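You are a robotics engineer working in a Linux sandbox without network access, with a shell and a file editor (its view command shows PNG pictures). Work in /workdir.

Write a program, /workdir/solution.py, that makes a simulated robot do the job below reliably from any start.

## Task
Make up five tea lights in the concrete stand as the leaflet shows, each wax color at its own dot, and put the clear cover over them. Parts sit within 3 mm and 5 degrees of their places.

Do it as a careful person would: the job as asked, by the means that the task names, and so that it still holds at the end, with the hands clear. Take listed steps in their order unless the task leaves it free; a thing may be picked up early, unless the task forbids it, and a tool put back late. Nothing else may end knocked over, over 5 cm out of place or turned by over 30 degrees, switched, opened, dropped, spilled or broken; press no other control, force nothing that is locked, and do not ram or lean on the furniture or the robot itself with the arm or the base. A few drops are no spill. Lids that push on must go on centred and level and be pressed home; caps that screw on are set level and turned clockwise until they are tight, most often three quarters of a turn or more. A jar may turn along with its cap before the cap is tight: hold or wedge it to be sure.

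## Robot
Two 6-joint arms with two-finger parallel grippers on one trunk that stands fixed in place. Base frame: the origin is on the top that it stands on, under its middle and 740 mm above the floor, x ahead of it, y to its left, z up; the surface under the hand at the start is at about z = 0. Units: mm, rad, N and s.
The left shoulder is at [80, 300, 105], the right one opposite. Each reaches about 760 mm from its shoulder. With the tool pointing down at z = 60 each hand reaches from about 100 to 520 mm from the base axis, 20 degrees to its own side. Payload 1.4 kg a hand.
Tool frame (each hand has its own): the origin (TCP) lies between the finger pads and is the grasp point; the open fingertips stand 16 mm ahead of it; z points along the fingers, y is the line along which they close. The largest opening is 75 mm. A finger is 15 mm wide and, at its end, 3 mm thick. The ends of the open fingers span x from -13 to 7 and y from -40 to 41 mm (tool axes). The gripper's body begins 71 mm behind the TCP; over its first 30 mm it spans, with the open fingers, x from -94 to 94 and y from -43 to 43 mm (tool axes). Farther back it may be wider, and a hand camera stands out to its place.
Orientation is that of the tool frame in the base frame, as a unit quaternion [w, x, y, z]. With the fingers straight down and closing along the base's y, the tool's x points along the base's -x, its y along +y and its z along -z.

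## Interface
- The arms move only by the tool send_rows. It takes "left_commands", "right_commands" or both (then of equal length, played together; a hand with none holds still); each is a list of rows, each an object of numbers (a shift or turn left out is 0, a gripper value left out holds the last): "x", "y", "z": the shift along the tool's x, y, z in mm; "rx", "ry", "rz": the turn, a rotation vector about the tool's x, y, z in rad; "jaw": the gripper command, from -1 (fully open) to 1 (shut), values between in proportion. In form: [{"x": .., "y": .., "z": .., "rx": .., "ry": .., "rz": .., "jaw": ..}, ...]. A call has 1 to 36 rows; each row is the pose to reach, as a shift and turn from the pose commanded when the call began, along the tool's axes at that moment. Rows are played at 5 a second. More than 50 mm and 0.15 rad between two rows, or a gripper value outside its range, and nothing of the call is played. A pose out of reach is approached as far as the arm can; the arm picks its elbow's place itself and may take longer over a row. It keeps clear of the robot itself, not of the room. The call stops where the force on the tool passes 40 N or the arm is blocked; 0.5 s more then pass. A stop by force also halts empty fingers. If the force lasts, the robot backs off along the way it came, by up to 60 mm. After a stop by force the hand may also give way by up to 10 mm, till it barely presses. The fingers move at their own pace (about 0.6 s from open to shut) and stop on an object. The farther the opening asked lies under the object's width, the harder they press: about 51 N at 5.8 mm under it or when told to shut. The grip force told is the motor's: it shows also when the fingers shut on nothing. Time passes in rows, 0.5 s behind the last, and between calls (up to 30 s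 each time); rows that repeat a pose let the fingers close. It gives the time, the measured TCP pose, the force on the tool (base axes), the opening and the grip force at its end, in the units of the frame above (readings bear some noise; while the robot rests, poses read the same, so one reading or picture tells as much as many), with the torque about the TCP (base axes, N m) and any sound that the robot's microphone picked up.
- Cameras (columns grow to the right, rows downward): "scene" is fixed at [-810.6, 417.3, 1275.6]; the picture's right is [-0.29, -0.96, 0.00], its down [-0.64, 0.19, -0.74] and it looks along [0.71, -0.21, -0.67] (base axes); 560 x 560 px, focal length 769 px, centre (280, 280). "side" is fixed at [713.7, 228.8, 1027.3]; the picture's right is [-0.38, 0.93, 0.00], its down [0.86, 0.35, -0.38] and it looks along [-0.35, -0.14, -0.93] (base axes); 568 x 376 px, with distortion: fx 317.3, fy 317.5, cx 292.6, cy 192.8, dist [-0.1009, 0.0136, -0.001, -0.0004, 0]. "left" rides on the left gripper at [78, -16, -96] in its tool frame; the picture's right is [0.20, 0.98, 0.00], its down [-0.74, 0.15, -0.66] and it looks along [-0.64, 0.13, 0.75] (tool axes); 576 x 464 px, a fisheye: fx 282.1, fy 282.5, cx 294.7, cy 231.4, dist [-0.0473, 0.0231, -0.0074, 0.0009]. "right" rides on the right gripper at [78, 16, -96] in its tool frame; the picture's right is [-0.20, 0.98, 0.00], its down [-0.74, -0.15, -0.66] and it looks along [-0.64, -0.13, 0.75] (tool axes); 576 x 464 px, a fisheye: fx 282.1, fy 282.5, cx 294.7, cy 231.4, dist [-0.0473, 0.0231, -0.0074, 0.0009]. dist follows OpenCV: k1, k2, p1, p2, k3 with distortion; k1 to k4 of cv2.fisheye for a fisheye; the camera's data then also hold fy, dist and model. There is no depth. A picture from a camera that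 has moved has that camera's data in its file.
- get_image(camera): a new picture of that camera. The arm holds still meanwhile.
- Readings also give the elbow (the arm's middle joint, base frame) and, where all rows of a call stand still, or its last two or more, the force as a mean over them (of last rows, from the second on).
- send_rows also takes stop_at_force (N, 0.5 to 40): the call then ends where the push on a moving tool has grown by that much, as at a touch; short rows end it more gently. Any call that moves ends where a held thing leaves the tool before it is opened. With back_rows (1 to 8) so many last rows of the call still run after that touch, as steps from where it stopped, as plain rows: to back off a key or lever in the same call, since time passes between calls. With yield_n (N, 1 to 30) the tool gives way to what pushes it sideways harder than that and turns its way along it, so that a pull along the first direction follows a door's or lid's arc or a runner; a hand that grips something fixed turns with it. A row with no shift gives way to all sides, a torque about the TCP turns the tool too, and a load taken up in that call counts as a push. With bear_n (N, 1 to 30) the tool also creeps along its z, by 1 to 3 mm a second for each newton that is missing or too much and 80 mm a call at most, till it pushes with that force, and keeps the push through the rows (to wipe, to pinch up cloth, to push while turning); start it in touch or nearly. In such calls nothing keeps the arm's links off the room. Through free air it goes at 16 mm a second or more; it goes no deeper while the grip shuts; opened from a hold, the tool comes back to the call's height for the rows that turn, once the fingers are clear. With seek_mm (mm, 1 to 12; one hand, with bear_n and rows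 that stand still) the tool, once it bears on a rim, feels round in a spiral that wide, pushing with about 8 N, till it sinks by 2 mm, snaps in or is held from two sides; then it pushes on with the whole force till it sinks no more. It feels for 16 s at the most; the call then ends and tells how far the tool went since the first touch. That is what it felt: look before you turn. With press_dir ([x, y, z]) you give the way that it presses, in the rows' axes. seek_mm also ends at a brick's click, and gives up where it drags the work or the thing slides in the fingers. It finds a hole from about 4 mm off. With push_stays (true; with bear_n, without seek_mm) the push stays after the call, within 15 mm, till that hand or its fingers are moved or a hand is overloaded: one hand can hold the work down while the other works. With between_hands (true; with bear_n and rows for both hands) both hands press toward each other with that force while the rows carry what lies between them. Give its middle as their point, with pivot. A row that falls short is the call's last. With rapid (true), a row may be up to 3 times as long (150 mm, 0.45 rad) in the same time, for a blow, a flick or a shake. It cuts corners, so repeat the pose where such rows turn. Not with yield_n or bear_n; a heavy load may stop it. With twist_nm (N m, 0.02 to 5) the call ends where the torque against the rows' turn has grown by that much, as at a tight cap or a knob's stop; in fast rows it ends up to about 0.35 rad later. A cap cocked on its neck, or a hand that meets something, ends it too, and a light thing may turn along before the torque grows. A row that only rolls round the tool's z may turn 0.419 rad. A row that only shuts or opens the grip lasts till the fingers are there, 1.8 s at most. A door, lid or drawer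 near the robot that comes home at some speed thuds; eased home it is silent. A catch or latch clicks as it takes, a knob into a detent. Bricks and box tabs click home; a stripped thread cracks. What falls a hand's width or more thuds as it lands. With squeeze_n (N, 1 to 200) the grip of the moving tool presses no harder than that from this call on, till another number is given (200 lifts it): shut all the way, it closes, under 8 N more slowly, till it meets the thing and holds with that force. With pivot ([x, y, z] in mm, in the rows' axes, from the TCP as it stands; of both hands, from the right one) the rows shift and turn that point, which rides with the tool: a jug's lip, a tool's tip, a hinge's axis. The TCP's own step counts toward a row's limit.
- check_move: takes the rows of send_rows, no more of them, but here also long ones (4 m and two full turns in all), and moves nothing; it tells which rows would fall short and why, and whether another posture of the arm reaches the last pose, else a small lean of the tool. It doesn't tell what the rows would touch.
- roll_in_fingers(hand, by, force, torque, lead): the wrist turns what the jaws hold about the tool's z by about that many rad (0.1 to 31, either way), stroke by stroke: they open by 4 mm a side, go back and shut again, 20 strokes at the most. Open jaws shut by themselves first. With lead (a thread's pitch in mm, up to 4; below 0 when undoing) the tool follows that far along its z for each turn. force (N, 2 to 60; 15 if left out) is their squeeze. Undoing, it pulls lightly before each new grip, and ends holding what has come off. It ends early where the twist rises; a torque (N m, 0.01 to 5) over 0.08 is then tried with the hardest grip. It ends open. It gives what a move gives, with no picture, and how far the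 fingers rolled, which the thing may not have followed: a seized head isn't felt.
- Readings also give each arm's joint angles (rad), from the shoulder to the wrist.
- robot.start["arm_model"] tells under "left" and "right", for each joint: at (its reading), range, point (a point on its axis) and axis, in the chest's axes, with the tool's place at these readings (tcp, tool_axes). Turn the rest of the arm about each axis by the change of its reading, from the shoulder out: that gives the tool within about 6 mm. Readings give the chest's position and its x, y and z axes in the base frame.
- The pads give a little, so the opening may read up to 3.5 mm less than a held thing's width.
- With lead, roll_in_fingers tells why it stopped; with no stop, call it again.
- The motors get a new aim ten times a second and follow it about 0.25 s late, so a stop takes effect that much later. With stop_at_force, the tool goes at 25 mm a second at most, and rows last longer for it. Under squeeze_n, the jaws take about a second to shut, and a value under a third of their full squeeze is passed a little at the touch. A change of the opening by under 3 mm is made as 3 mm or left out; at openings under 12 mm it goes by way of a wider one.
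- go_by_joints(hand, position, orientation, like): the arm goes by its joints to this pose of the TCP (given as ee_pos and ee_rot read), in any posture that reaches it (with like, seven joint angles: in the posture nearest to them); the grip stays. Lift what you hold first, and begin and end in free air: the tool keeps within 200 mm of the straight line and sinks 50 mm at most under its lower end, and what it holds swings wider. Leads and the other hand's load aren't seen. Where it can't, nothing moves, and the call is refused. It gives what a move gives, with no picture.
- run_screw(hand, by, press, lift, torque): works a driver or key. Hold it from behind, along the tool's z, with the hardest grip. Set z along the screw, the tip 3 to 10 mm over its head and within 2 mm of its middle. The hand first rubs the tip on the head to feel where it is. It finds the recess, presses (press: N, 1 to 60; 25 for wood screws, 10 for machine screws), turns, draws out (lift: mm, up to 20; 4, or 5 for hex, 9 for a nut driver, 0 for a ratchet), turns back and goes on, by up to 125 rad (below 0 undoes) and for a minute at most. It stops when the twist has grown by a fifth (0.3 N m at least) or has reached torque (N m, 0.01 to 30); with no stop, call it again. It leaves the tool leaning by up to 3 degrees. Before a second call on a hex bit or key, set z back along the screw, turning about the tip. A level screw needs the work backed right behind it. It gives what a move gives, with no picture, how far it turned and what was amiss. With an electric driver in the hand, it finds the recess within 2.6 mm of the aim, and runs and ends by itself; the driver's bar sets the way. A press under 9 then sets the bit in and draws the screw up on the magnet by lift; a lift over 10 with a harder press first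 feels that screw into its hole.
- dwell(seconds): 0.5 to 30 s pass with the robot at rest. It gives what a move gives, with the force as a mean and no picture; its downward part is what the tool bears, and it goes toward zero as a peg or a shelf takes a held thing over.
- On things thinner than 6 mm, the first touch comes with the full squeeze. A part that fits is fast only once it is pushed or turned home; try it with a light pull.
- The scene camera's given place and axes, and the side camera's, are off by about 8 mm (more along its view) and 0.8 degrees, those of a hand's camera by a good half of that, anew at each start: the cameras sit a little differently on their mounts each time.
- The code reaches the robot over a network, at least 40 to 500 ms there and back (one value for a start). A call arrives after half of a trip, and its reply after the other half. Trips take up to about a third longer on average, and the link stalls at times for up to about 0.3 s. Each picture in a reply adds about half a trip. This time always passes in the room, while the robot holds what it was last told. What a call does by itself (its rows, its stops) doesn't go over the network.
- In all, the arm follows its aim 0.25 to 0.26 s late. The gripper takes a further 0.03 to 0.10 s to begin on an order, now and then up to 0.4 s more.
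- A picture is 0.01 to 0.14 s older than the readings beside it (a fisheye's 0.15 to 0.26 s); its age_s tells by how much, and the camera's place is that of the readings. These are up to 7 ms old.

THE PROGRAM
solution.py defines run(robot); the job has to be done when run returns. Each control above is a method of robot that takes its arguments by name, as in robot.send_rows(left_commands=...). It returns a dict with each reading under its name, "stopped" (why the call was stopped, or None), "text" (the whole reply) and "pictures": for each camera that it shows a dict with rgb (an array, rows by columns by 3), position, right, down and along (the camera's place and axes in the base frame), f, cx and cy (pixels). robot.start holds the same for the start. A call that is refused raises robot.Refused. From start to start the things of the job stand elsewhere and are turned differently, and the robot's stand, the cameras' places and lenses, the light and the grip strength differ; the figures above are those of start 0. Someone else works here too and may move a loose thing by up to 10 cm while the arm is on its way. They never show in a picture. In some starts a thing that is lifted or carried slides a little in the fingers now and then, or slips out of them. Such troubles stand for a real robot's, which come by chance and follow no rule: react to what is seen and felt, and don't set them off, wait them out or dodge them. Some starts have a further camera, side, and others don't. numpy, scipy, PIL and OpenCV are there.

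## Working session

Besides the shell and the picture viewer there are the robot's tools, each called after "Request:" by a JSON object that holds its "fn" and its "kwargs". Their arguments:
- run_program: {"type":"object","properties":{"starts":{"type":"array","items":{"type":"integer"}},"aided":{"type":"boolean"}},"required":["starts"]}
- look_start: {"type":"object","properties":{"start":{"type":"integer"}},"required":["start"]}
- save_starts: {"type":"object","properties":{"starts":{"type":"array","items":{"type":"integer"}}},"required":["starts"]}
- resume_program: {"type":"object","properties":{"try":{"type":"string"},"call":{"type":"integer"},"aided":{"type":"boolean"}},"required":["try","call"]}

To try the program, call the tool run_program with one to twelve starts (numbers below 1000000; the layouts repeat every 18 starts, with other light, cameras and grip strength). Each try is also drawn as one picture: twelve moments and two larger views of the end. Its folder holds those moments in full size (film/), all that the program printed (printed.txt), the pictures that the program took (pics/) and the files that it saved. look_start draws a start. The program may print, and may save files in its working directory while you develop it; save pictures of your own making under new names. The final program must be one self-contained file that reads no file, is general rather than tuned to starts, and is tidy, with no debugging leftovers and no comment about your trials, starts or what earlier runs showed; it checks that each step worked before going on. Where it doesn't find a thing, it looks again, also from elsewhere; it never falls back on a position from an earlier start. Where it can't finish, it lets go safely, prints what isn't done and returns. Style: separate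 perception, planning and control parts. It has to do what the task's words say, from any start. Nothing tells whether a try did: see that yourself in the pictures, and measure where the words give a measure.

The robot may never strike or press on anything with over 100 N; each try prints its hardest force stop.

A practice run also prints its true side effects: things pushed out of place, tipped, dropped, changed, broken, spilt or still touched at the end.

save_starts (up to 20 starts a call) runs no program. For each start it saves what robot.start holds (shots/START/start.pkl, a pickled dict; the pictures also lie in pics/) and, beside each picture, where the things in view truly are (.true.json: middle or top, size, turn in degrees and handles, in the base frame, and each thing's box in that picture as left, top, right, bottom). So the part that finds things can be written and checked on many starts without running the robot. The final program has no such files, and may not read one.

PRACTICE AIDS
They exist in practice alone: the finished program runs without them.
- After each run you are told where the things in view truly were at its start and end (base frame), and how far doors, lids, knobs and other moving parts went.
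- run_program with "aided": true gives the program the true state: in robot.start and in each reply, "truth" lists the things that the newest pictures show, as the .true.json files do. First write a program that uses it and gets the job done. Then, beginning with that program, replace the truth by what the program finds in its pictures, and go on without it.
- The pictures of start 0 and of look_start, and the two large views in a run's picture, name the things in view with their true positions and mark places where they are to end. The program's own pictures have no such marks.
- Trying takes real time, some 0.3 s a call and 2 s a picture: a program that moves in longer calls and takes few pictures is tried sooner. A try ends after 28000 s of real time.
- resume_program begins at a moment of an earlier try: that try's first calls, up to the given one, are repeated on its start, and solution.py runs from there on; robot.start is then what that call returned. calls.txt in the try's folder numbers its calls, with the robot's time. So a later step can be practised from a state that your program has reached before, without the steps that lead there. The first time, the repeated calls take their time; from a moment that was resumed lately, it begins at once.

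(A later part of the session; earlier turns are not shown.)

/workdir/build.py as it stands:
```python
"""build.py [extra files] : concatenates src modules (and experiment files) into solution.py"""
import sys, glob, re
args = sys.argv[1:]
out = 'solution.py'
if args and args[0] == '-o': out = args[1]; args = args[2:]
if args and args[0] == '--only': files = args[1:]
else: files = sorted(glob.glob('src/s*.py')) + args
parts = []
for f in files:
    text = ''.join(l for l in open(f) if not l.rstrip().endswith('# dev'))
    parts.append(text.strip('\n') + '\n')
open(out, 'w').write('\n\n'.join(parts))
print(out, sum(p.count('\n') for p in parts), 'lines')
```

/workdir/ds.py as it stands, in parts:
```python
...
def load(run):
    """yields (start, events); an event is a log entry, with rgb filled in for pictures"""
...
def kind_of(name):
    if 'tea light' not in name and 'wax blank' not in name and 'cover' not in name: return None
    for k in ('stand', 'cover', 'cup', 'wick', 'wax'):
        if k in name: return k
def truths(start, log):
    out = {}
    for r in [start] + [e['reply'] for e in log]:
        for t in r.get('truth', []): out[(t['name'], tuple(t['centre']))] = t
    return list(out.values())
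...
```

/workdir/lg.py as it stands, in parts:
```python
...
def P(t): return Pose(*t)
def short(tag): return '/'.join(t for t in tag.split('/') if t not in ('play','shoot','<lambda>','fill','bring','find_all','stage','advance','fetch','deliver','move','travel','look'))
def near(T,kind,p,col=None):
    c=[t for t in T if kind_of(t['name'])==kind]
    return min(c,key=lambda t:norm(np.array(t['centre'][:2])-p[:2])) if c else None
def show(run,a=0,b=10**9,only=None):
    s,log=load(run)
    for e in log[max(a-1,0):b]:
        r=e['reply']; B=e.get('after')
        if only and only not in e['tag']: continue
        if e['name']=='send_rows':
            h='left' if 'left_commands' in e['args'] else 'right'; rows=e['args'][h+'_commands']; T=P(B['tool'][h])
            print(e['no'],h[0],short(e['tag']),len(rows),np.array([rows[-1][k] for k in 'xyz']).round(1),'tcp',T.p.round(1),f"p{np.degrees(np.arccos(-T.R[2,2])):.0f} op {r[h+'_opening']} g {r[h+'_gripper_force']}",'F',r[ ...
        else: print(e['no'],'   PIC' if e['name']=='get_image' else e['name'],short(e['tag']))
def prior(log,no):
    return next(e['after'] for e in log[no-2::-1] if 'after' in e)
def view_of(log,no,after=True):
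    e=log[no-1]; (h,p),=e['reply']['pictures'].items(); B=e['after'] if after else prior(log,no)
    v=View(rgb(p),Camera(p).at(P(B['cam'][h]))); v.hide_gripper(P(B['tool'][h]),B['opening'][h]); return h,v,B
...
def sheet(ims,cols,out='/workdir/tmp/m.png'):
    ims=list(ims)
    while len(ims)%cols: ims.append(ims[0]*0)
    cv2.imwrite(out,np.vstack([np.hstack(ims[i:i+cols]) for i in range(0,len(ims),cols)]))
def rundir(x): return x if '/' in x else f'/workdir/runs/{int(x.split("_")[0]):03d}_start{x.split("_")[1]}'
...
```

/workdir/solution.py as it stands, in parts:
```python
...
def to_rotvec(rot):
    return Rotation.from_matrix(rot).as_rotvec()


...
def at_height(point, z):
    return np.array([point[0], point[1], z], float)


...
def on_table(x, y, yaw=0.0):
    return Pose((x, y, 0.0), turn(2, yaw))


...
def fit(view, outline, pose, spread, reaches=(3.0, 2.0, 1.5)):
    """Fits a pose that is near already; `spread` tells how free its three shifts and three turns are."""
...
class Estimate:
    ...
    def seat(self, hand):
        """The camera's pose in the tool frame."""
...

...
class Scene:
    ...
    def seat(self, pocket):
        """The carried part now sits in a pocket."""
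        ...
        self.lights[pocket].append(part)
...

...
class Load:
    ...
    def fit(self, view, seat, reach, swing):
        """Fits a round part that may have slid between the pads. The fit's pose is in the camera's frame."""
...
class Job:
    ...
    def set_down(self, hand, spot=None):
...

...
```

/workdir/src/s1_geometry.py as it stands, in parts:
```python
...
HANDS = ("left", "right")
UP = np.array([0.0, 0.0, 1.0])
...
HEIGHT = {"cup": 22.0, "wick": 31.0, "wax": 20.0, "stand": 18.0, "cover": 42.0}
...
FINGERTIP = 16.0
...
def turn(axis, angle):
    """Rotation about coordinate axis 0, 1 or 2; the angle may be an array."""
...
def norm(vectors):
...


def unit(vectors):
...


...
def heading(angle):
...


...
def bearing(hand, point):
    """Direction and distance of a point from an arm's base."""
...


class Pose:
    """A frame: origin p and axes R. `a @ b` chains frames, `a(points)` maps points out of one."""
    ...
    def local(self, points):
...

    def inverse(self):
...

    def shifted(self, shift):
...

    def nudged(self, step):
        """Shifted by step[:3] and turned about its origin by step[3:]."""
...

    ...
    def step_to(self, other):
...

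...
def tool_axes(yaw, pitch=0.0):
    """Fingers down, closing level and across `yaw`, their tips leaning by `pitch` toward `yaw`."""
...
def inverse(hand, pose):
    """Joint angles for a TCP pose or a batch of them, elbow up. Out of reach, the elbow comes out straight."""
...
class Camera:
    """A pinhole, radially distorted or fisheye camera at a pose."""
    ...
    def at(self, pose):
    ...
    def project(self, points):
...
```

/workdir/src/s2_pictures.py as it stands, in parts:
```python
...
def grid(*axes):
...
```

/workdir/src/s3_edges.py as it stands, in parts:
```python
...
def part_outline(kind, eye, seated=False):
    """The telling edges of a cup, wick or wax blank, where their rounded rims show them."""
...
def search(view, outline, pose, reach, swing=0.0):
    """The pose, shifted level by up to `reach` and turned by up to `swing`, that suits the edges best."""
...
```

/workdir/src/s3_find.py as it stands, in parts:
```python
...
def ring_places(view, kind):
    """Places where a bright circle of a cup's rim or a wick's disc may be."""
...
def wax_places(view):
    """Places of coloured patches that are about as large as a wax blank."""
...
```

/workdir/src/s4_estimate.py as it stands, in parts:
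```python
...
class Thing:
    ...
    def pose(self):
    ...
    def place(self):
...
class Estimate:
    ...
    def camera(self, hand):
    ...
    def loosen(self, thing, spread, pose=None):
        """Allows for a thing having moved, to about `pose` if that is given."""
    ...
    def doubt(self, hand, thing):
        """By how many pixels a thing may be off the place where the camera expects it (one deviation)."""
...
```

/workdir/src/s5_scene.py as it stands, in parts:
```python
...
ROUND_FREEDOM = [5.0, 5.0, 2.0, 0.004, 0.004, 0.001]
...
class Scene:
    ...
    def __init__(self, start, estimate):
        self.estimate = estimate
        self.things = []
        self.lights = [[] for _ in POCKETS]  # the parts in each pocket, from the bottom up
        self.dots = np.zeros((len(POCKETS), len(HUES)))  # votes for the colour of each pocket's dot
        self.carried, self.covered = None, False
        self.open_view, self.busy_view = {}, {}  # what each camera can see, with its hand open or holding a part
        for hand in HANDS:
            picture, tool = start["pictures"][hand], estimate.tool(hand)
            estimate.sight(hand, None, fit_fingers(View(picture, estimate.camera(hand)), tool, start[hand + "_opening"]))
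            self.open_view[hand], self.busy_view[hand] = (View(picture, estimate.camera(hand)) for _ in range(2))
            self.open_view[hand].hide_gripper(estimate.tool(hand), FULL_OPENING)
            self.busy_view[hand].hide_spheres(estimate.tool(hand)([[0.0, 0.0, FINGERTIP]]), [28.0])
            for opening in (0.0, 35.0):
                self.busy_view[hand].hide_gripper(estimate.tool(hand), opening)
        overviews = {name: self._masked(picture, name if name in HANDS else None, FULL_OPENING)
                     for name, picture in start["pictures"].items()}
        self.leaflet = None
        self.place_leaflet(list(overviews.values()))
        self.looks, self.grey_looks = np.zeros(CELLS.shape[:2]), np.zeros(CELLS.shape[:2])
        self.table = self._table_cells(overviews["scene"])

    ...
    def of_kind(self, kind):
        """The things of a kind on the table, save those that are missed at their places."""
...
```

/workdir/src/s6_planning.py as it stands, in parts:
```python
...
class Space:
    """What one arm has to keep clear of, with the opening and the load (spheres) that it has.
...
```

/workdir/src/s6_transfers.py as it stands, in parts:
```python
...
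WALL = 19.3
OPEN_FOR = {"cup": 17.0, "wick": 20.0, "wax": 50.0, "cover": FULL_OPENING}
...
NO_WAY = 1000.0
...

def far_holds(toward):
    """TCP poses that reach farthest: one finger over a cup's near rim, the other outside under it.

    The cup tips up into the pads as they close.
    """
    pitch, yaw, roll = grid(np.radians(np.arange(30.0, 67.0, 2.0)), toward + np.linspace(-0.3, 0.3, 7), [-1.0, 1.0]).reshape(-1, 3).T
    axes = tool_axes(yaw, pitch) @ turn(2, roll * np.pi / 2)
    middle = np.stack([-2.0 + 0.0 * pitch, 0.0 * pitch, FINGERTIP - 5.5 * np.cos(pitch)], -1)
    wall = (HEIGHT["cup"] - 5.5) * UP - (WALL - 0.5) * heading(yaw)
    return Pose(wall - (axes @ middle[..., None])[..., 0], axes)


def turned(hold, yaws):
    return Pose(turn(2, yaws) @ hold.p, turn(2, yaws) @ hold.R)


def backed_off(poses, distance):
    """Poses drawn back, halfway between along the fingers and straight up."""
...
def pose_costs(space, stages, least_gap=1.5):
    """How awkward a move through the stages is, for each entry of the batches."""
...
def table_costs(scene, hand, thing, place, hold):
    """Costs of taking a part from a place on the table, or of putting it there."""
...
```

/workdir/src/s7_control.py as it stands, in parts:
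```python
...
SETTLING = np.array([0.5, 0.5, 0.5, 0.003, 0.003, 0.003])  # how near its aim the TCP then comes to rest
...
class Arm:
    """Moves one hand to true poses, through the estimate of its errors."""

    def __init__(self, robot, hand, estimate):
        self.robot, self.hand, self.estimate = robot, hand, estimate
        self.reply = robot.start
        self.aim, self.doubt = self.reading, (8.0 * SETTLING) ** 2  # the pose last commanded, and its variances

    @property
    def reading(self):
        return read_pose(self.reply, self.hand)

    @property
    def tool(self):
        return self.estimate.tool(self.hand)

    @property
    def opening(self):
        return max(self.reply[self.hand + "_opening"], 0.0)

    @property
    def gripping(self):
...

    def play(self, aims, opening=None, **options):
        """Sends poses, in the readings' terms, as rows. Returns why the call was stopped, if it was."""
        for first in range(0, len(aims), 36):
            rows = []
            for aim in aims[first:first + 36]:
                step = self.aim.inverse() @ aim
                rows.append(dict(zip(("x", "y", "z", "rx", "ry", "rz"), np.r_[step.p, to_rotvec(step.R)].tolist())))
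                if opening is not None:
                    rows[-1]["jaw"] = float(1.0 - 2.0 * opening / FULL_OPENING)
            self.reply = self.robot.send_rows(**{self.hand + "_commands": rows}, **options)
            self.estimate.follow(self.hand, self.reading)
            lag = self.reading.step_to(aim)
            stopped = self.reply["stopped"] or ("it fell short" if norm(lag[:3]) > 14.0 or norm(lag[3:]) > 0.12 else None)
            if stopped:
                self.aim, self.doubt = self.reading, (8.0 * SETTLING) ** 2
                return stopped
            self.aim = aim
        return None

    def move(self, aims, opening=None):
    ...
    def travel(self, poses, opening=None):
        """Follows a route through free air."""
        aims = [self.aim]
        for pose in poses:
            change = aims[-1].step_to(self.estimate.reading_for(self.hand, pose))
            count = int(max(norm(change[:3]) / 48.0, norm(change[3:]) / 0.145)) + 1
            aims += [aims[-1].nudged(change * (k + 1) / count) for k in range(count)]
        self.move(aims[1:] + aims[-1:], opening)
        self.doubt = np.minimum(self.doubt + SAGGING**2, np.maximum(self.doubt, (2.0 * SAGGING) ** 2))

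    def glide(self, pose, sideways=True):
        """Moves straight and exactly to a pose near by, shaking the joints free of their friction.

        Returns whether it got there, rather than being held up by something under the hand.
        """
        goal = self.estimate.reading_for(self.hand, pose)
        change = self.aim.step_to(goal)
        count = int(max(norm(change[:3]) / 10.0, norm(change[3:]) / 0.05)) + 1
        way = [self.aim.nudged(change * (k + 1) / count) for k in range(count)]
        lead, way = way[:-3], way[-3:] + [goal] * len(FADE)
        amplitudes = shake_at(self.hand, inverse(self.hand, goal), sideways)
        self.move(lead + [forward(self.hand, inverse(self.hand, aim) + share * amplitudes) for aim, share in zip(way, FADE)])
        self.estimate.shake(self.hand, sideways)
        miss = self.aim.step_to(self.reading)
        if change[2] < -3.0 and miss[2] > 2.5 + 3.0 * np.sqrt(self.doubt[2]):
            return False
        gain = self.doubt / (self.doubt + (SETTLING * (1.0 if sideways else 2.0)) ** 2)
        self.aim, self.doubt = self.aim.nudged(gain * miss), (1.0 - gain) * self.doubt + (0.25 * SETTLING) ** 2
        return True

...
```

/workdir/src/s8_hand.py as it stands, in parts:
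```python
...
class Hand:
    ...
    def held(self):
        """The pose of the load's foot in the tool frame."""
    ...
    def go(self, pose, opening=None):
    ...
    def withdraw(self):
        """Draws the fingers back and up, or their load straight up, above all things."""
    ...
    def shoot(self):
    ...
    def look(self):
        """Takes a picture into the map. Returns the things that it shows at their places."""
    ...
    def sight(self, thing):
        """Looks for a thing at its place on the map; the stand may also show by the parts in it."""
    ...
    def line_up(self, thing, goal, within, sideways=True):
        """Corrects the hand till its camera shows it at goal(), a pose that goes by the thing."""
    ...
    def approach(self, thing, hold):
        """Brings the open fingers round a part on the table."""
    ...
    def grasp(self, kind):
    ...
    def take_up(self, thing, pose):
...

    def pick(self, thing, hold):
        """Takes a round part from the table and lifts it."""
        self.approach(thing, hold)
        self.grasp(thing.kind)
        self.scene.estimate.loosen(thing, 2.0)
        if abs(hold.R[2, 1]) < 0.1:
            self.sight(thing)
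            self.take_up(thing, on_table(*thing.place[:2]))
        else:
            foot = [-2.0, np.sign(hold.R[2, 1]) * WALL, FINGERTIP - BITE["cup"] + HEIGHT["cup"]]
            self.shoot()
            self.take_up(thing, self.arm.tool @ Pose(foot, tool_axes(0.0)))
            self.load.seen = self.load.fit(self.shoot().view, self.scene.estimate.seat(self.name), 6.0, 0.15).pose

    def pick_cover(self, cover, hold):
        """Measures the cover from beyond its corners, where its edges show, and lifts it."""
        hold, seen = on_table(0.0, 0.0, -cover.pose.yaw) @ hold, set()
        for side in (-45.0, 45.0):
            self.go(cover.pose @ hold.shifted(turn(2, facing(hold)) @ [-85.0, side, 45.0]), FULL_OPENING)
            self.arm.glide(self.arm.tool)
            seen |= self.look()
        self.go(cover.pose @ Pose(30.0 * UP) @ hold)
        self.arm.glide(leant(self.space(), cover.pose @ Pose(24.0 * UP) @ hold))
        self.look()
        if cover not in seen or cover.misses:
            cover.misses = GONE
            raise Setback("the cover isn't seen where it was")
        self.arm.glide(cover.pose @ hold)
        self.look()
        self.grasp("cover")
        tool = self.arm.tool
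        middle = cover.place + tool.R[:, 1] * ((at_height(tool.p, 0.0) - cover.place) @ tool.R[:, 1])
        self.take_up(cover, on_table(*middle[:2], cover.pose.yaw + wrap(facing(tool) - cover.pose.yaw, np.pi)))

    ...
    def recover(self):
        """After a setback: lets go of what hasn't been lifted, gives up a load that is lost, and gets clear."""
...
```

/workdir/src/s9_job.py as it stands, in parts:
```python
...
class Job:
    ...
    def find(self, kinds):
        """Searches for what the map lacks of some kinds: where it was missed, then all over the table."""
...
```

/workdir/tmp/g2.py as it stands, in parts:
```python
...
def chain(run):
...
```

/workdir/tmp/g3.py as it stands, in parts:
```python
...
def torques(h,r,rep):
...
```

```bash
cd /workdir && cat > tmp/g5.py <<'EOF'
from g3 import *
for run in ('14_0','14_11','14_3','14_12'):
    last=None; t0=0
    for e,h,c,r in chain(run):
        dz=(r.p-c.p)[2]; q=inverse(h,c)
        if abs(dz)>7.5: print(run,e['no'],h[0],short(e['tag'])[-18:],len(e['args'][h+'_commands']),f"dt {e['reply']['clock']-t0:.1f} r {bearing(h,c.p)[1]:.0f} dz {dz:.1f} dq",(1000*(inverse(h,r)-q))[1:4].round(),'moved',(q-last[h])[1:4].round(2) if last and h in last else '','F',e['reply'][h+'_wrist_force'],'tau',torques(h,r,e['reply']).round(1)[1:4])
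        last=dict(last or {},**{h:q}); t0=e['reply']['clock']
EOF
python3 tmp/g5.py; python3 tmp/g2.py 14_0 362 368
```

```text
14_0 365 r find/survey/go 19 dt 4.8 r 603 dz -17.4 dq [ 7. 37. -7.] moved [-0.  0. -0.] F [-5.1, -3.3, -4.3] tau [2.4 2.7 1.8]
14_0 379 r find/survey/go 11 dt 3.3 r 605 dz -16.2 dq [14. 17. 10.] moved [-0.21  0.46 -0.23] F [-6.9, -4.1, -5.1] tau [2.9 3.3 2.2]
14_11 54 l find/survey/go 22 dt 5.2 r 629 dz -16.9 dq [ 37. -23.  24.] moved [0. 0. 0.] F [15.2, 2.4, 3.8] tau [-1.9 -3.5 -3.4]
14_11 169 l recover/withdraw 2 dt 1.1 r 477 dz -7.6 dq [13.  7. -5.] moved [-0.02 -0.    0.01] F [1.1, -1.1, -1.0] tau [ 0.4 -0.1 -0.4]
14_11 337 r recover/withdraw 4 dt 1.4 r 735 dz -20.4 dq [ -2.  54. -16.] moved [-0.18  0.25 -0.09] F [-6.5, -2.5, -2.9] tau [2.5 2.4 1.4]
14_11 338 r recover/grip 2 dt 1.0 r 735 dz -16.1 dq [ -3.  48. -19.] moved [0. 0. 0.] F [-6.3, -2.0, -1.4] tau [1.4 1.6 1.1]
14_3 323 l k/take_up/withdraw 6 dt 1.9 r 542 dz 10.0 dq [ -4. -27.  -3.] moved [ 0.06 -0.31  0.24] F [-4.9, 2.8, -1.1] tau [0.6 1.1 1.3]
362 l y/hand/park/go 31 dt 7.3 q [-0.21  1.81  1.37] dq mrad [-7. -2. -0. -4. -6.  2.] dp [0.8 0.4 0.4] [1.0, 0.2, 0.4]
363 r find/survey/go 17 dt 4.1 q [0.82 0.84 0.79] dq mrad [ -4. -10.   6.   3.  -7.  -5.] dp [-1.1 -2.1  3.4] [-0.6, -0.4, 0.6]
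365 r find/survey/go 19 dt 4.8 q [0.83 0.87 0.78] dq mrad [-2.  7. 37. -7. -1.  3.] dp [ -3.7  -3.2 -17.4] [-5.1, -3.3, -4.3]
366 r find/survey/go 7 dt 2.1 q [1.02 0.34 1.04] dq mrad [  3. -59.  98. -49.   5.  -4.] dp [-2.1  0.1  5.6] [2.3, 1.6, 2.7]
367 r y/hand/park/go 17 dt 5.3 q [-0.14  1.77  1.44] dq mrad [  7.   9. -10.  -1.   6.   5.] dp [2.7 0.9 0.6] [1.3, 0.7, -0.3]
368 l find/survey/go 31 dt 6.9 q [0.75 0.96 0.65] dq mrad [ 2. -7.  7. -5.  3.  3.] dp [-0.4  0.9  1.8] [8.0, -3.9, 3.4]
```

```bash
cd /workdir && python3 - <<'EOF'
import re
p='src/s7_control.py'; s=open(p).read()
s=s.replace('''            stopped = self.reply["stopped"] or ("it fell short" if norm(lag[:3]) > 14.0 or norm(lag[3:]) > 0.12 else None)
''','''            short = norm(lag[:3] / [1.0, 1.0, np.sqrt(self.looseness)]) > 14.0 or norm(lag[3:]) > 0.12
            stopped = self.reply["stopped"] or ("it fell short" if short else None)
''')
s=s.replace('''    def play(self, aims''','''    @property
    def looseness(self):
        """How many times less exactly the arm keeps its height at its present reach than near its base."""
        return 1.0 + max(bearing(self.hand, self.reading.p)[1] - 330.0, 0.0) / 80.0

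    def play(self, aims''')
s=s.replace('''        """Follows a route through free air."""''','''        """Follows a route through free air, and slows down at its end so that the arm doesn't swing on."""''')
s=s.replace('''        self.move(aims[1:] + aims[-1:], opening)
''','''        last = aims[-2].step_to(aims[-1])
        self.move(aims[1:-1] + [aims[-2].nudged(share * last) for share in (0.55, 0.85, 1.0, 1.0)], opening)
''')
s=s.replace('''        if change[2] < -3.0 and miss[2] > 2.5 + 3.0 * np.sqrt(self.doubt[2]):
            return False
        gain = self.doubt / (self.doubt + (SETTLING * (1.0 if sideways else 2.0)) ** 2)
''','''        scatter = SETTLING * [1.0, 1.0, self.looseness, 1.0, 1.0, 1.0]
        if change[2] < -3.0 and miss[2] > 1.5 + 3.0 * np.sqrt(self.doubt[2] + scatter[2] ** 2):
            return False
        gain = self.doubt / (self.doubt + (scatter * (1.0 if sideways else 2.0)) ** 2)
''')
open(p,'w').write(s)
EOF
cat > exp/e9.py <<'EOF'
def hook_poses(toward, beyond, depth, lo=30.):
    pitch, yaw, roll = grid(np.radians(np.arange(lo, 67.0, 2.0)), toward + np.linspace(-0.3, 0.3, 7), [-1.0, 1.0]).reshape(-1, 3).T
    axes = tool_axes(yaw, pitch) @ turn(2, roll * np.pi / 2)
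    tip = (HEIGHT["cup"] - depth) * UP + (beyond - WALL) * heading(yaw)
    return Pose(tip - axes @ [0.0, 0.0, FINGERTIP], axes), pitch, yaw
def run(robot):
    job = Job(robot); sc = job.scene
    job.find(list(HEIGHT))
    cups = sorted(sc.of_kind("cup"), key=lambda c: -bearing("right", c.place)[1] if bearing("right", c.place)[1] < 800 else 0)
    variants = ["straight", "diag", "straight", "diag", "straight"]
    if robot.start["clock"] == 0 and len([c for c in cups if bearing("right", c.place)[1] > 700 and min(bearing(h, c.place)[1] for h in HANDS) > 700]) < 2: variants = ["diag", "straight", "diag", "straight", "diag"]
    cups = sorted(sc.of_kind("cup"), key=lambda c: -min(bearing(h, c.place)[1] for h in HANDS))[:3]
    for cup, variant in zip(cups, variants):
        try:
            best = None
            for name in HANDS:
                H, pitch, yaw = hook_poses(bearing(name, cup.place)[0], 13.0, 4.0, 54.)
                space = Space(sc, name, 0.0, without=[cup], ahead=True)
                c = pose_costs(space, [H.shifted(cup.place + z * UP - d * heading(yaw)) for z, d in ((0, 0), (12, 0), (0, 25), (0, 50))]) + 6.0 * (1 + H.R[:, 2, 2])
                if best is None or c.min() < best[0]: best = (c.min(), name, H[c.argmin()], pitch[c.argmin()], yaw[c.argmin()])
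            c, name, hold, pitch, yaw = best
            print(variant, name, cup.place.round(), round(c, 1), np.degrees(pitch).round(), round(bearing(name, cup.place)[1]))
            if c >= NO_WAY: continue
            hand = job.hand(name)
            hand.go(backed_off(hold.shifted(cup.place), 36.0), 0.0)
            hand.sight(cup)
            hand.line_up(cup, lambda: hold.shifted(cup.place + 12.0 * UP), 2.5)
            hand.line_up(cup, lambda: hold.shifted(cup.place), 2.0, sideways=False)
            start = hold.shifted(cup.place)
            way = -heading(yaw)
            if variant == "diag": way = unit(way + unit(start.R[:, 0] * [1, 1, 0]))
            for a, b in ((0, 20), (20, 50)):
                hand.arm.travel([start.shifted(d * way) for d in np.linspace(a, b, 9)[1:]])
                hand.shoot()
            sc.estimate.loosen(cup, 8.0, Pose(cup.place + 45.0 * way))
            hand.arm.travel([start.shifted(50 * way + z * UP) for z in (8.0, 16.0, 24.0)])
            hand.withdraw()
            print('seen', cup in hand.look(), cup.place.round())
        except Setback as e:
            print(e)
            for h in job.hands.values(): h.recover()
EOF
python3 build.py exp/e9.py exp/dev.py
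```

```text
solution.py 2224 lines
```

Request:
{"fn": "run_program", "kwargs": {"starts": [29,18], "aided": true}}

```text
start 29: the program ran to its end; ended at 308 s after 130 calls; force stops 0; side effects: none; picture: runs/015_start29/film.png
truly, at the start (base frame, mm): concrete tea light stand middle [397.0, -58.0, 9.0], turned -179.0 degrees; tea light cup middle [338.0, 21.0, 11.0], turned 87.0 degrees; tea light cup middle [447.0, 76.0, 11.0], turned -70.0 degrees; tea light cup middle [759.0, 96.0, 11.0], turned -120.0 degrees; tea light cup middle [766.0, -20.0, 11.0], turned -137.0 degrees; tea light cup middle [613.0, -63.0, 11.0], turned 24.0 degrees; tea light wick middle [693.0, -103.0, 16.0], turned 142.0 degrees; tea light wick middle [271.0, 57.0, 16.0], turned -169.0 degrees; tea light wick middle [675.0, 51.0, 16.0], turned 22.0 degrees; tea light wick middle [217.0, -163.0, 16.0], turned 51.0 degrees; pink wax blank middle [182.0, -7.0, 10.0], turned 27.0 degrees; yellow wax blank middle [265.0, 188.0, 10.0], turned -31.0 degrees; green wax blank middle [158.0, -72.0, 10.0], turned -18.0 degrees; blue wax blank middle [594.0, 56.0, 10.0], turned 98.0 degrees; purple wax blank middle [76.0, -70.0, 10.0], turned 62.0 degrees; clear dust cover middle [400.0, -145.0, 21.0], turned 178.0 degrees
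truly, at the end (base frame, mm): concrete tea light stand middle [397.0, -58.0, 9.0], turned -179.0 degrees; tea light cup middle [338.0, 21.0, 11.0], turned 87.0 degrees; tea light cup middle [444.0, 93.0, 11.0], turned -67.0 degrees; tea light cup middle [749.0, 86.0, 11.0], turned -127.0 degrees; tea light cup middle [766.0, -20.0, 11.0], turned -137.0 degrees; tea light cup middle [577.0, 2.0, 11.0], turned 25.0 degrees; tea light wick middle [693.0, -103.0, 16.0], turned 142.0 degrees; tea light wick middle [271.0, 57.0, 16.0], turned -169.0 degrees; tea light wick middle [675.0, 51.0, 16.0], turned 22.0 degrees; tea light wick middle [217.0, -163.0, 16.0], turned 51.0 degrees; tea light wick middle [209.0, -89.0, 16.0], turned 7.0 degrees; pink wax blank middle [182.0, -7.0, 10.0], turned 27.0 degrees; yellow wax blank middle [265.0, 188.0, 10.0], turned -31.0 degrees; green wax blank middle [158.0, -72.0, 10.0], turned -18.0 degrees; blue wax blank middle [594.0, 56.0, 10.0], turned 98.0 degrees; purple wax blank middle [76.0, -70.0, 10.0], turned 62.0 degrees
#98 diag left [750.  99.   0.] 2.6 54.0 719
#112 seen False [709.  81.   0.]
#112 straight left [605. -61.   0.] 2.6 54.0 654
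#115 the cup isn't seen where it was
#117 diag left [439.  77.   0.] 2.6 54.0 439
#130 seen True [435.  95.   0.]
#130 [130 calls 254s cpu 27s 220MB vm]

start 18: the program ran to its end; ended at 165 s after 76 calls; force stops 0; side effects: none; picture: runs/015_start18/film.png
truly, at the start (base frame, mm): concrete tea light stand middle [416.0, -29.0, 9.0], turned -176.0 degrees; tea light cup middle [484.0, 194.0, 11.0], turned 19.0 degrees; tea light cup middle [533.0, 105.0, 11.0], turned 51.0 degrees; tea light cup middle [781.0, -65.0, 11.0], turned 97.0 degrees; tea light cup middle [633.0, 84.0, 11.0], turned 179.0 degrees; tea light cup middle [679.0, -112.0, 11.0], turned 9.0 degrees; tea light wick middle [657.0, -168.0, 16.0], turned 82.0 degrees; tea light wick middle [561.0, 50.0, 16.0], turned -109.0 degrees; tea light wick middle [446.0, -216.0, 16.0], turned 177.0 degrees; tea light wick middle [297.0, 192.0, 16.0], turned -134.0 degrees; tea light wick middle [252.0, 81.0, 16.0], turned 179.0 degrees; pink wax blank middle [393.0, 169.0, 10.0], turned 161.0 degrees; yellow wax blank middle [18.0, -115.0, 10.0], turned -44.0 degrees; green wax blank middle [349.0, 57.0, 10.0], turned -177.0 degrees; blue wax blank middle [437.0, 92.0, 10.0], turned 167.0 degrees; purple wax blank middle [183.0, 36.0, 10.0], turned 155.0 degrees
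truly, at the end (base frame, mm): concrete tea light stand middle [416.0, -29.0, 9.0], turned -176.0 degrees; tea light cup middle [484.0, 194.0, 11.0], turned 19.0 degrees; tea light cup middle [533.0, 105.0, 11.0], turned 51.0 degrees; tea light cup middle [781.0, -65.0, 11.0], turned 97.0 degrees; tea light cup middle [616.0, 77.0, 11.0], turned 173.0 degrees; tea light cup middle [682.0, -109.0, 11.0], turned 8.0 degrees; tea light wick middle [657.0, -168.0, 16.0], turned 82.0 degrees; tea light wick middle [561.0, 50.0, 16.0], turned -109.0 degrees; tea light wick middle [446.0, -216.0, 16.0], turned 177.0 degrees; tea light wick middle [297.0, 192.0, 16.0], turned -134.0 degrees; tea light wick middle [252.0, 81.0, 16.0], turned 179.0 degrees; pink wax blank middle [393.0, 169.0, 10.0], turned 161.0 degrees; yellow wax blank middle [18.0, -115.0, 10.0], turned -44.0 degrees; green wax blank middle [349.0, 57.0, 10.0], turned -177.0 degrees; blue wax blank middle [437.0, 92.0, 10.0], turned 167.0 degrees; purple wax blank middle [183.0, 36.0, 10.0], turned 155.0 degrees
#46 diag left [777. -51.   0.] 1002.5 54.0 798
#46 straight right [ 676. -100.    0.] 2.6 54.0 647
#62 seen False [ 632. -101.    0.]
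#62 diag left [626.  96.   0.] 2.6 54.0 602
#76 seen False [582.  90.   0.]
#76 [76 calls 151s cpu 19s 269MB vm]
```

```bash
cd /workdir && cat > tmp/tr.py <<'EOF'
from lg import *
def track(run,a,b,kind='cup'):
    s,log=load(rundir(run))
    for e in log[a-1:b]:
        r=e['reply']; B=e.get('after')
        if e['name']=='send_rows':
            h='left' if 'left_commands' in e['args'] else 'right'; T=P(B['tool'][h]); tip=T([0,0,16.])
            print(e['no'],h[0],short(e['tag'])[-20:],'tip',tip.round(1),f"p{np.degrees(np.arccos(-T.R[2,2])):.0f} op {r[h+'_opening']}",'F',r[h+'_wrist_force'],r['stopped'] or '')
        elif 'truth' in r:
            t=near(r['truth'],kind,tip)
            if t: print(e['no'],'     ',t['centre'],t.get('size'),{k:v for k,v in t.items() if k not in('name','centre','size','box','handles')})
if __name__=='__main__': track(sys.argv[1],int(sys.argv[2]),int(sys.argv[3]),*sys.argv[4:])
EOF
python3 tmp/tr.py 15_29 99 112;python3 tmp/tr.py 15_18 47 76
```

```text
99 r hand/park/go tip [ 257.3 -260.8  154.3] p7 op 75.1 F [1.0, 1.5, 0.5] 
100 l go tip [728.7 111.1  54.6] p54 op 0.0 F [-4.1, 0.9, 0.1] 
101       [759.0, 96.0, 11.0] [41.0, 41.0, 22.0] {'yaw': -120.0, 'tilt': 0, 'foot_top_z': [0.0, 22.0]}
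102 l line_up/glide tip [743.6 101.9  30.5] p54 op 0.0 F [-1.4, 0.0, -0.7] 
103       [759.0, 96.0, 11.0] [41.0, 41.0, 22.0] {'yaw': -120.0, 'tilt': 0, 'foot_top_z': [0.0, 22.0]}
104 l line_up/glide tip [745.  100.5  19.1] p54 op 0.0 F [-1.7, 0.8, -0.3] 
105       [759.0, 96.0, 11.0] [41.0, 41.0, 22.0] {'yaw': -120.0, 'tilt': 0, 'foot_top_z': [0.0, 22.0]}
106 l  tip [730.7  96.9  21.4] p55 op 0.0 F [4.1, -1.1, -0.6] 
107       [752.0, 90.0, 11.0] [41.0, 41.0, 22.0] {'yaw': -122.0, 'tilt': 1, 'foot_top_z': [0.0, 23.0]}
108 l  tip [698.2  83.8  12. ] p53 op 0.0 F [3.6, -1.7, 0.5] 
109       [749.0, 86.0, 11.0] [41.0, 41.0, 22.0] {'yaw': -127.0, 'tilt': 0, 'foot_top_z': [0.0, 22.0]}
110 l  tip [698.   83.3  33.9] p53 op 0.0 F [-3.6, 0.8, -1.5] 
111 l withdraw tip [690.8  85.1  46. ] p53 op 0.0 F [2.6, -0.7, -0.5] 
112       [749.0, 86.0, 11.0] [41.0, 41.0, 22.0] {'yaw': -127.0, 'tilt': 0, 'foot_top_z': [0.0, 22.0]}
47 r go tip [ 648.6 -101.1   54.2] p54 op 0.0 F [-7.2, -3.2, 0.2] 
48 r go tip [651.7 -99.6  52.8] p54 op 0.0 F [-2.8, -0.5, 0.2] 
49       [679.0, -112.0, 11.0] [41.0, 41.0, 22.0] {'yaw': 9.0, 'tilt': 0, 'foot_top_z': [0.0, 22.0]}
50 r line_up/glide tip [ 668.7 -100.3   27.6] p54 op 0.0 F [-1.9, -0.9, -0.8] 
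51       [679.0, -112.0, 11.0] [41.0, 41.0, 22.0] {'yaw': 9.0, 'tilt': 0, 'foot_top_z': [0.0, 22.0]}
52 r line_up/glide tip [671.9 -99.5  21. ] p54 op 0.0 F [0.7, 1.3, 0.5] 
53       [679.0, -112.0, 11.0] [41.0, 41.0, 22.0] {'yaw': 9.0, 'tilt': 0, 'foot_top_z': [0.0, 22.0]}
54 r line_up/glide tip [ 671.3 -100.4   19.2] p54 op 0.0 F [5.7, 3.0, 0.9] 
55       [680.0, -111.0, 11.0] [41.0, 41.0, 22.0] {'yaw': 10.0, 'tilt': 0, 'foot_top_z': [0.0, 22.0]}
56 r  tip [ 650.6 -101.5   13.4] p54 op 0.0 F [3.5, 1.3, -0.8] 
57       [663.0, -110.0, 21.0] [41.0, 41.0, 22.0] {'yaw': 9.0, 'tilt': 48, 'foot_top_z': [-4.0, 47.0]}
58 r  tip [ 620.1 -102.    13.8] p54 op 0.0 F [3.0, 1.3, -1.3] 
59       [682.0, -109.0, 11.0] [41.0, 41.0, 22.0] {'yaw': 8.0, 'tilt': 0, 'foot_top_z': [0.0, 22.0]}
60 r  tip [ 619.3 -102.3   36.3] p54 op 0.0 F [1.7, 0.4, -1.5] 
61 r withdraw tip [ 613.2 -103.7   47.8] p53 op 0.0 F [2.4, 0.6, -0.9] 
62       [682.0, -109.0, 11.0] [41.0, 41.0, 22.0] {'yaw': 8.0, 'tilt': 0, 'foot_top_z': [0.0, 22.0]}
63 r hand/park/go tip [ 262.2 -279.5  153.6] p7 op 0.0 F [0.4, -0.1, -0.1] 
64 l go tip [608.1 111.7  52.7] p54 op 0.0 F [-1.3, 0.3, 0.2] 
65       [633.0, 84.0, 11.0] [41.0, 41.0, 22.0] {'yaw': 179.0, 'tilt': 0, 'foot_top_z': [0.0, 22.0]}
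66 l line_up/glide tip [621.  100.2  28.8] p54 op 0.0 F [0.1, -0.2, -0.6] 
67       [633.0, 84.0, 11.0] [41.0, 41.0, 22.0] {'yaw': 179.0, 'tilt': 0, 'foot_top_z': [0.0, 22.0]}
68 l line_up/glide tip [621.5  99.3  19.4] p54 op 0.0 F [1.0, -0.2, 0.4] 
69       [633.0, 84.0, 11.0] [41.0, 41.0, 22.0] {'yaw': 179.0, 'tilt': 0, 'foot_top_z': [0.0, 22.0]}
70 l  tip [606.2  99.4  21.4] p55 op 0.0 F [2.1, 0.6, -0.1] 
71       [623.0, 80.0, 11.0] [41.0, 41.0, 22.0] {'yaw': 177.0, 'tilt': 0, 'foot_top_z': [0.0, 22.0]}
72 l  tip [572.9  95.7  14.4] p54 op 0.0 F [5.7, -0.1, -1.1] 
73       [533.0, 105.0, 11.0] [41.0, 41.0, 22.0] {'yaw': 51.0, 'tilt': 0, 'foot_top_z': [0.0, 22.0]}
74 l  tip [571.4  95.7  36.7] p54 op 0.0 F [-1.0, 0.9, -1.2] 
75 l withdraw tip [566.8  98.2  48.7] p53 op 0.0 F [2.8, -0.1, -0.6] 
76       [533.0, 105.0, 11.0] [41.0, 41.0, 22.0] {'yaw': 51.0, 'tilt': 0, 'foot_top_z': [0.0, 22.0]}
```

```bash
cd /workdir && python3 - <<'EOF'
p='src/s6_transfers.py'; s=open(p).read()
a=s.index('def far_holds'); b=s.index('def turned')
s=s[:a]+'''def far_holds(toward):
    """TCP poses that reach farthest: one finger over a cup's near rim, the other outside under it."""
    pitch, yaw, roll = grid(np.radians(np.arange(30.0, 67.0, 2.0)), toward + np.linspace(-0.3, 0.3, 7), [-1.0, 1.0]).reshape(-1, 3).T
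    axes = tool_axes(yaw, pitch) @ turn(2, roll * np.pi / 2)
    lower_tip = np.stack([-1.5 + 0.0 * roll, -np.sign(axes[:, 2, 1]) * OPEN_FOR["cup"] / 2, FINGERTIP + 0.0 * roll], -1)
    return Pose(7.0 * UP - (WALL + 2.5) * heading(yaw) - (axes @ lower_tip[..., None])[..., 0], axes)


'''+s[b:]
open(p,'w').write(s)
p='src/s8_hand.py'; s=open(p).read()
a=s.index('    def pick(self'); b=s.index('    def pick_cover')
s=s[:a]+'''    def pick(self, thing, hold):
        """Takes a round part from the table and lifts it."""
        if abs(hold.R[2, 1]) > 0.1:
            return self.pick_far(thing, hold)
        self.approach(thing, hold)
        self.grasp(thing.kind)
        self.scene.estimate.loosen(thing, 2.0)
        self.sight(thing)
        self.take_up(thing, on_table(*thing.place[:2]))

    def pick_far(self, cup, hold):
        """Tips a cup toward the robot with one finger on its rim, till its wall lies between the pads, and lifts it."""
        self.approach(cup, hold)
        start, slope = hold.shifted(cup.place), np.arcsin(abs(hold.R[2, 1]))
        pull = -HEIGHT["cup"] * np.sin(slope - 0.35) * unit(at_height(hold.R[:, 2], 0.0))
        self.scene.estimate.loosen(cup, 6.0)
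        self.arm.travel([start.shifted(max(share, 0.0) * pull - 9.0 * UP * min(1.0 + share, 1.0)) for share in np.linspace(-0.5, 1.0, 13)])
        self.shoot()  # dev
        self.grasp("cup")
        self.shoot()  # dev
        foot = [-2.0, np.sign(hold.R[2, 1]) * WALL, FINGERTIP - 7.0 + HEIGHT["cup"]]
        self.take_up(cup, self.arm.tool @ Pose(foot, tool_axes(0.0)))
        self.load.seen = self.load.fit(self.shoot().view, self.scene.estimate.seat(self.name), 6.0, 0.15).pose

'''+s[b:]
open(p,'w').write(s)
p='build.py'; s=open(p).read()
s=s.replace("if not l.rstrip().endswith('# dev'))","if not (l.rstrip().endswith('# dev') and (l.startswith('from s') or not args)))")
open(p,'w').write(s)
EOF
cat > exp/e9.py <<'EOF'
def run(robot):
    job = Job(robot); sc = job.scene
    job.find(list(HEIGHT))
    cups = sorted(sc.of_kind("cup"), key=lambda c: min(bearing(h, c.place)[1] for h in HANDS))[-3:]
    for cup in cups:
      for attempt in range(3):
        try:
            job.find(["cup"])
            best = None
            for name in HANDS:
                far = far_holds(bearing(name, cup.place)[0])
                c = table_costs(sc, name, cup, cup.place, far) + 6.0 * (1.0 + far.R[:, 2, 2]) + NO_WAY * (-far.R[:, 2, 2] > np.cos(np.radians(53.0)))
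                if best is None or c.min() < best[0]: best = (c.min(), name, far[c.argmin()])
            c, name, hold = best
            print(name, cup.place.round(), round(c, 1), np.degrees(np.arccos(-hold.R[2, 2])).round(), round(bearing(name, cup.place)[1]))
            if c >= NO_WAY: break
            hand = job.hand(name)
            hand.pick(cup, hold)
            print('held', hand.arm.opening, hand.held.p.round(1), np.degrees(to_rotvec(tool_axes(0.0).T @ hand.held.R)).round())
            job.set_down(hand)
            break
        except Setback as e:
            print(e)
            for h in job.hands.values(): h.recover()
EOF
python3 build.py exp/e9.py exp/dev.py; grep -c "# dev" solution.py
```

```text
solution.py 2213 lines
2
```

Request:
{"fn": "run_program", "kwargs": {"starts": [47,36,24], "aided": true}}

```text
start 47: the program ran to its end; ended at 253 s after 126 calls; force stops 0; side effects: none; picture: runs/016_start47/film.png
truly, at the start (base frame, mm): concrete tea light stand middle [397.0, -58.0, 9.0], turned -179.0 degrees; tea light cup middle [338.0, 21.0, 11.0], turned 87.0 degrees; tea light cup middle [447.0, 76.0, 11.0], turned -70.0 degrees; tea light cup middle [759.0, 96.0, 11.0], turned -120.0 degrees; tea light cup middle [766.0, -20.0, 11.0], turned -137.0 degrees; tea light cup middle [613.0, -63.0, 11.0], turned 24.0 degrees; tea light wick middle [693.0, -103.0, 16.0], turned 142.0 degrees; tea light wick middle [271.0, 57.0, 16.0], turned -169.0 degrees; tea light wick middle [675.0, 51.0, 16.0], turned 22.0 degrees; tea light wick middle [217.0, -163.0, 16.0], turned 51.0 degrees; tea light wick middle [209.0, -89.0, 16.0], turned 7.0 degrees; pink wax blank middle [182.0, -7.0, 10.0], turned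 27.0 degrees; yellow wax blank middle [265.0, 188.0, 10.0], turned -31.0 degrees; green wax blank middle [158.0, -72.0, 10.0], turned -18.0 degrees; blue wax blank middle [594.0, 56.0, 10.0], turned 98.0 degrees; purple wax blank middle [76.0, -70.0, 10.0], turned 62.0 degrees
truly, at the end (base frame, mm): concrete tea light stand middle [397.0, -58.0, 9.0], turned -179.0 degrees; tea light cup middle [338.0, 21.0, 11.0], turned 87.0 degrees; tea light cup middle [447.0, 76.0, 11.0], turned -70.0 degrees; tea light cup middle [452.0, 277.0, 11.0], turned -50.0 degrees; tea light cup middle [131.0, 73.0, 11.0], turned -174.0 degrees; tea light cup middle [428.0, 179.0, 11.0], turned -27.0 degrees; tea light wick middle [693.0, -103.0, 16.0], turned 142.0 degrees; tea light wick middle [271.0, 57.0, 16.0], turned -169.0 degrees; tea light wick middle [675.0, 51.0, 16.0], turned 22.0 degrees; tea light wick middle [209.0, -89.0, 16.0], turned 7.0 degrees; pink wax blank middle [182.0, -7.0, 10.0], turned 27.0 degrees; yellow wax blank middle [265.0, 188.0, 10.0], turned -31.0 degrees; green wax blank middle [158.0, -72.0, 10.0], turned -18.0 degrees; blue wax blank middle [592.0, 57.0, 10.0], turned 98.0 degrees; purple wax blank middle [76.0, -70.0, 10.0], turned 62.0 degrees; clear dust cover middle [400.0, -145.0, 21.0], turned 178.0 degrees
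#46 left [605. -66.   0.] 3.2 54.0 657
#62 held 3.6 [ -7.5 -19.3  27.6] [-0.  1. -0.]
#69 left [753.  92.   0.] 3.2 54.0 723
#72 the cup isn't seen where it was
#81 left [735. 190.   0.] 3.2 54.0 683
#96 held 4.0 [-7.8 19.5 27.1] [-0.  1. -0.]
#103 right [760. -25.   0.] 4.1 62.0 752
#119 held 3.2 [ -1.6 -19.3  27.3] [-0.  8.  0.]
#126 [126 calls 216s cpu 23s 214MB vm]

start 36: the program ran to its end; ended at 475 s after 210 calls; force stops 0; side effects: none; picture: runs/016_start36/film.png
truly, at the start (base frame, mm): concrete tea light stand middle [416.0, -29.0, 9.0], turned -176.0 degrees; tea light cup middle [484.0, 194.0, 11.0], turned 19.0 degrees; tea light cup middle [533.0, 105.0, 11.0], turned 51.0 degrees; tea light cup middle [781.0, -65.0, 11.0], turned 97.0 degrees; tea light cup middle [633.0, 84.0, 11.0], turned 179.0 degrees; tea light cup middle [679.0, -112.0, 11.0], turned 9.0 degrees; tea light wick middle [657.0, -168.0, 16.0], turned 82.0 degrees; tea light wick middle [561.0, 50.0, 16.0], turned -109.0 degrees; tea light wick middle [446.0, -216.0, 16.0], turned 177.0 degrees; tea light wick middle [297.0, 192.0, 16.0], turned -134.0 degrees; pink wax blank middle [393.0, 169.0, 10.0], turned 161.0 degrees; yellow wax blank middle [18.0, -115.0, 10.0], turned -44.0 degrees; green wax blank middle [349.0, 57.0, 10.0], turned -177.0 degrees; blue wax blank middle [437.0, 92.0, 10.0], turned 167.0 degrees; purple wax blank middle [183.0, 36.0, 10.0], turned 155.0 degrees; clear dust cover middle [339.0, -129.0, 21.0], turned -178.0 degrees
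truly, at the end (base frame, mm): concrete tea light stand middle [416.0, -29.0, 9.0], turned -176.0 degrees; tea light cup middle [484.0, 194.0, 11.0], turned 19.0 degrees; tea light cup middle [153.0, -55.0, 11.0], turned 145.0 degrees; tea light cup middle [226.0, -32.0, 11.0], turned 40.0 degrees; tea light cup middle [633.0, 84.0, 11.0], turned 179.0 degrees; tea light cup middle [103.0, 95.0, 11.0], turned 3.0 degrees; tea light wick middle [657.0, -168.0, 16.0], turned 82.0 degrees; tea light wick middle [561.0, 50.0, 16.0], turned -109.0 degrees; tea light wick middle [446.0, -216.0, 16.0], turned 177.0 degrees; tea light wick middle [297.0, 192.0, 16.0], turned -134.0 degrees; pink wax blank middle [393.0, 169.0, 10.0], turned 161.0 degrees; yellow wax blank middle [18.0, -115.0, 10.0], turned -44.0 degrees; green wax blank middle [349.0, 57.0, 10.0], turned -177.0 degrees; blue wax blank middle [437.0, 92.0, 10.0], turned 167.0 degrees; purple wax blank middle [183.0, 36.0, 10.0], turned 155.0 degrees; clear dust cover middle [339.0, -129.0, 21.0], turned -178.0 degrees
#142 right [528. 114.   0.] 3.2 54.0 624
#157 held 2.5 [-1.3 19.  30.9] [ 0.  5. -0.]
#164 right [ 676. -101.    0.] 3.2 54.0 648
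#179 held 3.6 [ -6.  -19.4  26.3] [-0.  1.  0.]
#186 right [779. -54.   0.] 4.0 60.0 760
#203 held 2.5 [ -1.2 -19.3  29. ] [-0.  7.  0.]
#210 [210 calls 368s cpu 38s 233MB vm]

start 24: the program ran to its end; ended at 547 s after 215 calls; force stops 0; side effects: none; picture: runs/016_start24/film.png
truly, at the start (base frame, mm): concrete tea light stand middle [410.0, -30.0, 9.0], turned 173.0 degrees; tea light cup middle [741.0, -58.0, 11.0], turned -179.0 degrees; tea light cup middle [633.0, 130.0, 11.0], turned 65.0 degrees; tea light cup middle [690.0, -187.0, 11.0], turned -142.0 degrees; tea light cup middle [476.0, 129.0, 11.0], turned -100.0 degrees; tea light cup middle [554.0, 120.0, 11.0], turned 160.0 degrees; tea light wick middle [380.0, 154.0, 16.0], turned -35.0 degrees; tea light wick middle [524.0, -113.0, 16.0], turned -154.0 degrees; tea light wick middle [261.0, -177.0, 16.0], turned -126.0 degrees; tea light wick middle [167.0, -46.0, 16.0], turned 47.0 degrees; tea light wick middle [271.0, -132.0, 16.0], turned 95.0 degrees; pink wax blank middle [239.0, -7.0, 10.0], turned -64.0 degrees; yellow wax blank middle [200.0, -147.0, 10.0], turned 173.0 degrees; green wax blank middle [112.0, -68.0, 10.0], turned -132.0 degrees; blue wax blank middle [299.0, 111.0, 10.0], turned -158.0 degrees; purple wax blank middle [372.0, 75.0, 10.0], turned -33.0 degrees
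truly, at the end (base frame, mm): concrete tea light stand middle [410.0, -30.0, 9.0], turned 173.0 degrees; tea light cup middle [741.0, -58.0, 11.0], turned -179.0 degrees; tea light cup middle [351.0, 249.0, 11.0], turned 8.0 degrees; tea light cup middle [153.0, 55.0, 11.0], turned 96.0 degrees; tea light cup middle [476.0, 129.0, 11.0], turned -100.0 degrees; tea light cup middle [449.0, 219.0, 11.0], turned 101.0 degrees; tea light wick middle [380.0, 154.0, 16.0], turned -35.0 degrees; tea light wick middle [524.0, -113.0, 16.0], turned -154.0 degrees; tea light wick middle [261.0, -177.0, 16.0], turned -126.0 degrees; tea light wick middle [167.0, -46.0, 16.0], turned 47.0 degrees; tea light wick middle [271.0, -132.0, 16.0], turned 95.0 degrees; pink wax blank middle [239.0, -7.0, 10.0], turned -64.0 degrees; yellow wax blank middle [200.0, -147.0, 10.0], turned 173.0 degrees; green wax blank middle [112.0, -68.0, 10.0], turned -132.0 degrees; blue wax blank middle [299.0, 111.0, 10.0], turned -158.0 degrees; purple wax blank middle [372.0, 75.0, 10.0], turned -33.0 degrees
#144 left [549. 122.   0.] 3.2 54.0 521
#160 held 3.3 [ -6.3 -19.3  29.1] [0. 4. 0.]
#167 left [629. 132.   0.] 3.2 54.0 593
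#184 held 4.0 [ -6.6 -19.   27.2] [-0.  5.  0.]
#191 left [ 688. -184.    0.] 5.2 66.0 793
#208 held 3.0 [ -2.  -19.3  31.2] [-0. 10.  0.]
#215 [215 calls 403s cpu 39s 364MB vm]
```

```bash
cd /workdir
cat > tmp/ms1.py <<'EOF'
from lg import *
import s5_scene
def missing(run):
    s,log=load(rundir(run)); last=next(e for e in log if 'find' not in e['tag']); B=prior(log,last['no'])
    T=[t for t in truths(s,log[:last['no']-1]) if kind_of(t['name'])]
    out=[]
    for t in T:
        k=kind_of(t['name'])
        if not any(kk==k and norm(x[:2]-t['centre'][:2])<25 for kk,c,x,h,m in B['things']): out.append(t)
    false=[(k,x.round(),round(h,1),m) for k,c,x,h,m in B['things'] if not any(kind_of(t['name'])==k and norm(x[:2]-t['centre'][:2])<25 for t in T)]
    return s,log,last['no'],out,false
if __name__=='__main__':
    s,log,n,out,false=missing(sys.argv[1]); print(n,[(t['name'],t['centre']) for t in out],false)
    ims=[]
    for t in out[:1]:
        c=np.array(t['centre'])*[1,1,0]; cand=[]
        for e in log[:n-1]:
            if e['name']!='get_image': continue
            h,p=next(iter(e['reply']['pictures'].items()))
            B=e['after']; cam=Camera(p).at(P(B['cam'][h])); d=norm(cam.pose.p-c); px=cam.project(c+15*UP)
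            if d<330 and 30<px[0]<546 and 30<px[1]<434: cand.append((d,e['no'],px))
        for d,no,px in sorted(cand,key=lambda a:a[0])[:12]:
            h,v,B=view_of(log,no); x,y=px.astype(int); im=cv2.copyMakeBorder(v.raw[...,::-1],60,60,60,60,0)[y:y+120,x:x+120]
            im=cv2.resize(im,None,fx=2.5,fy=2.5,interpolation=cv2.INTER_CUBIC); cv2.putText(im,f'{no} d{d:.0f}',(3,14),0,.5,(0,255,255)); ims.append(im)
            k=kind_of(t['name']); pl=[q for q in (ring_places(v,k) if k!='wax' else wax_places(v)) if norm(q-c)<25]
            res=[]
            for q in pl:
                o=part_outline(k,Pose(q).local(v.camera.pose.p)); f=fit(v,o,search(v,o,Pose(q),2.0),ROUND_FREEDOM); res.append(((f.pose.p-c).round(1),round(f.seen,2),round(f.support,2)))
            print(no,round(d),round(v.camera.pose.p[2]/d,2),res)
    if ims: sheet(ims,6)
EOF
python3 tmp/ms1.py 16_24; cp tmp/m.png tmp/m1.png; python3 tmp/ms1.py 16_36; python3 -c "
import cv2,numpy as np
cv2.imwrite('/workdir/tmp/m.png',np.vstack([cv2.imread('/workdir/tmp/m1.png'),cv2.imread('/workdir/tmp/m.png')]))"
```

```text
145 [] [('cover', array([ 474., -195.,    0.]), np.float64(7.5), 0)]
143 [] []
```

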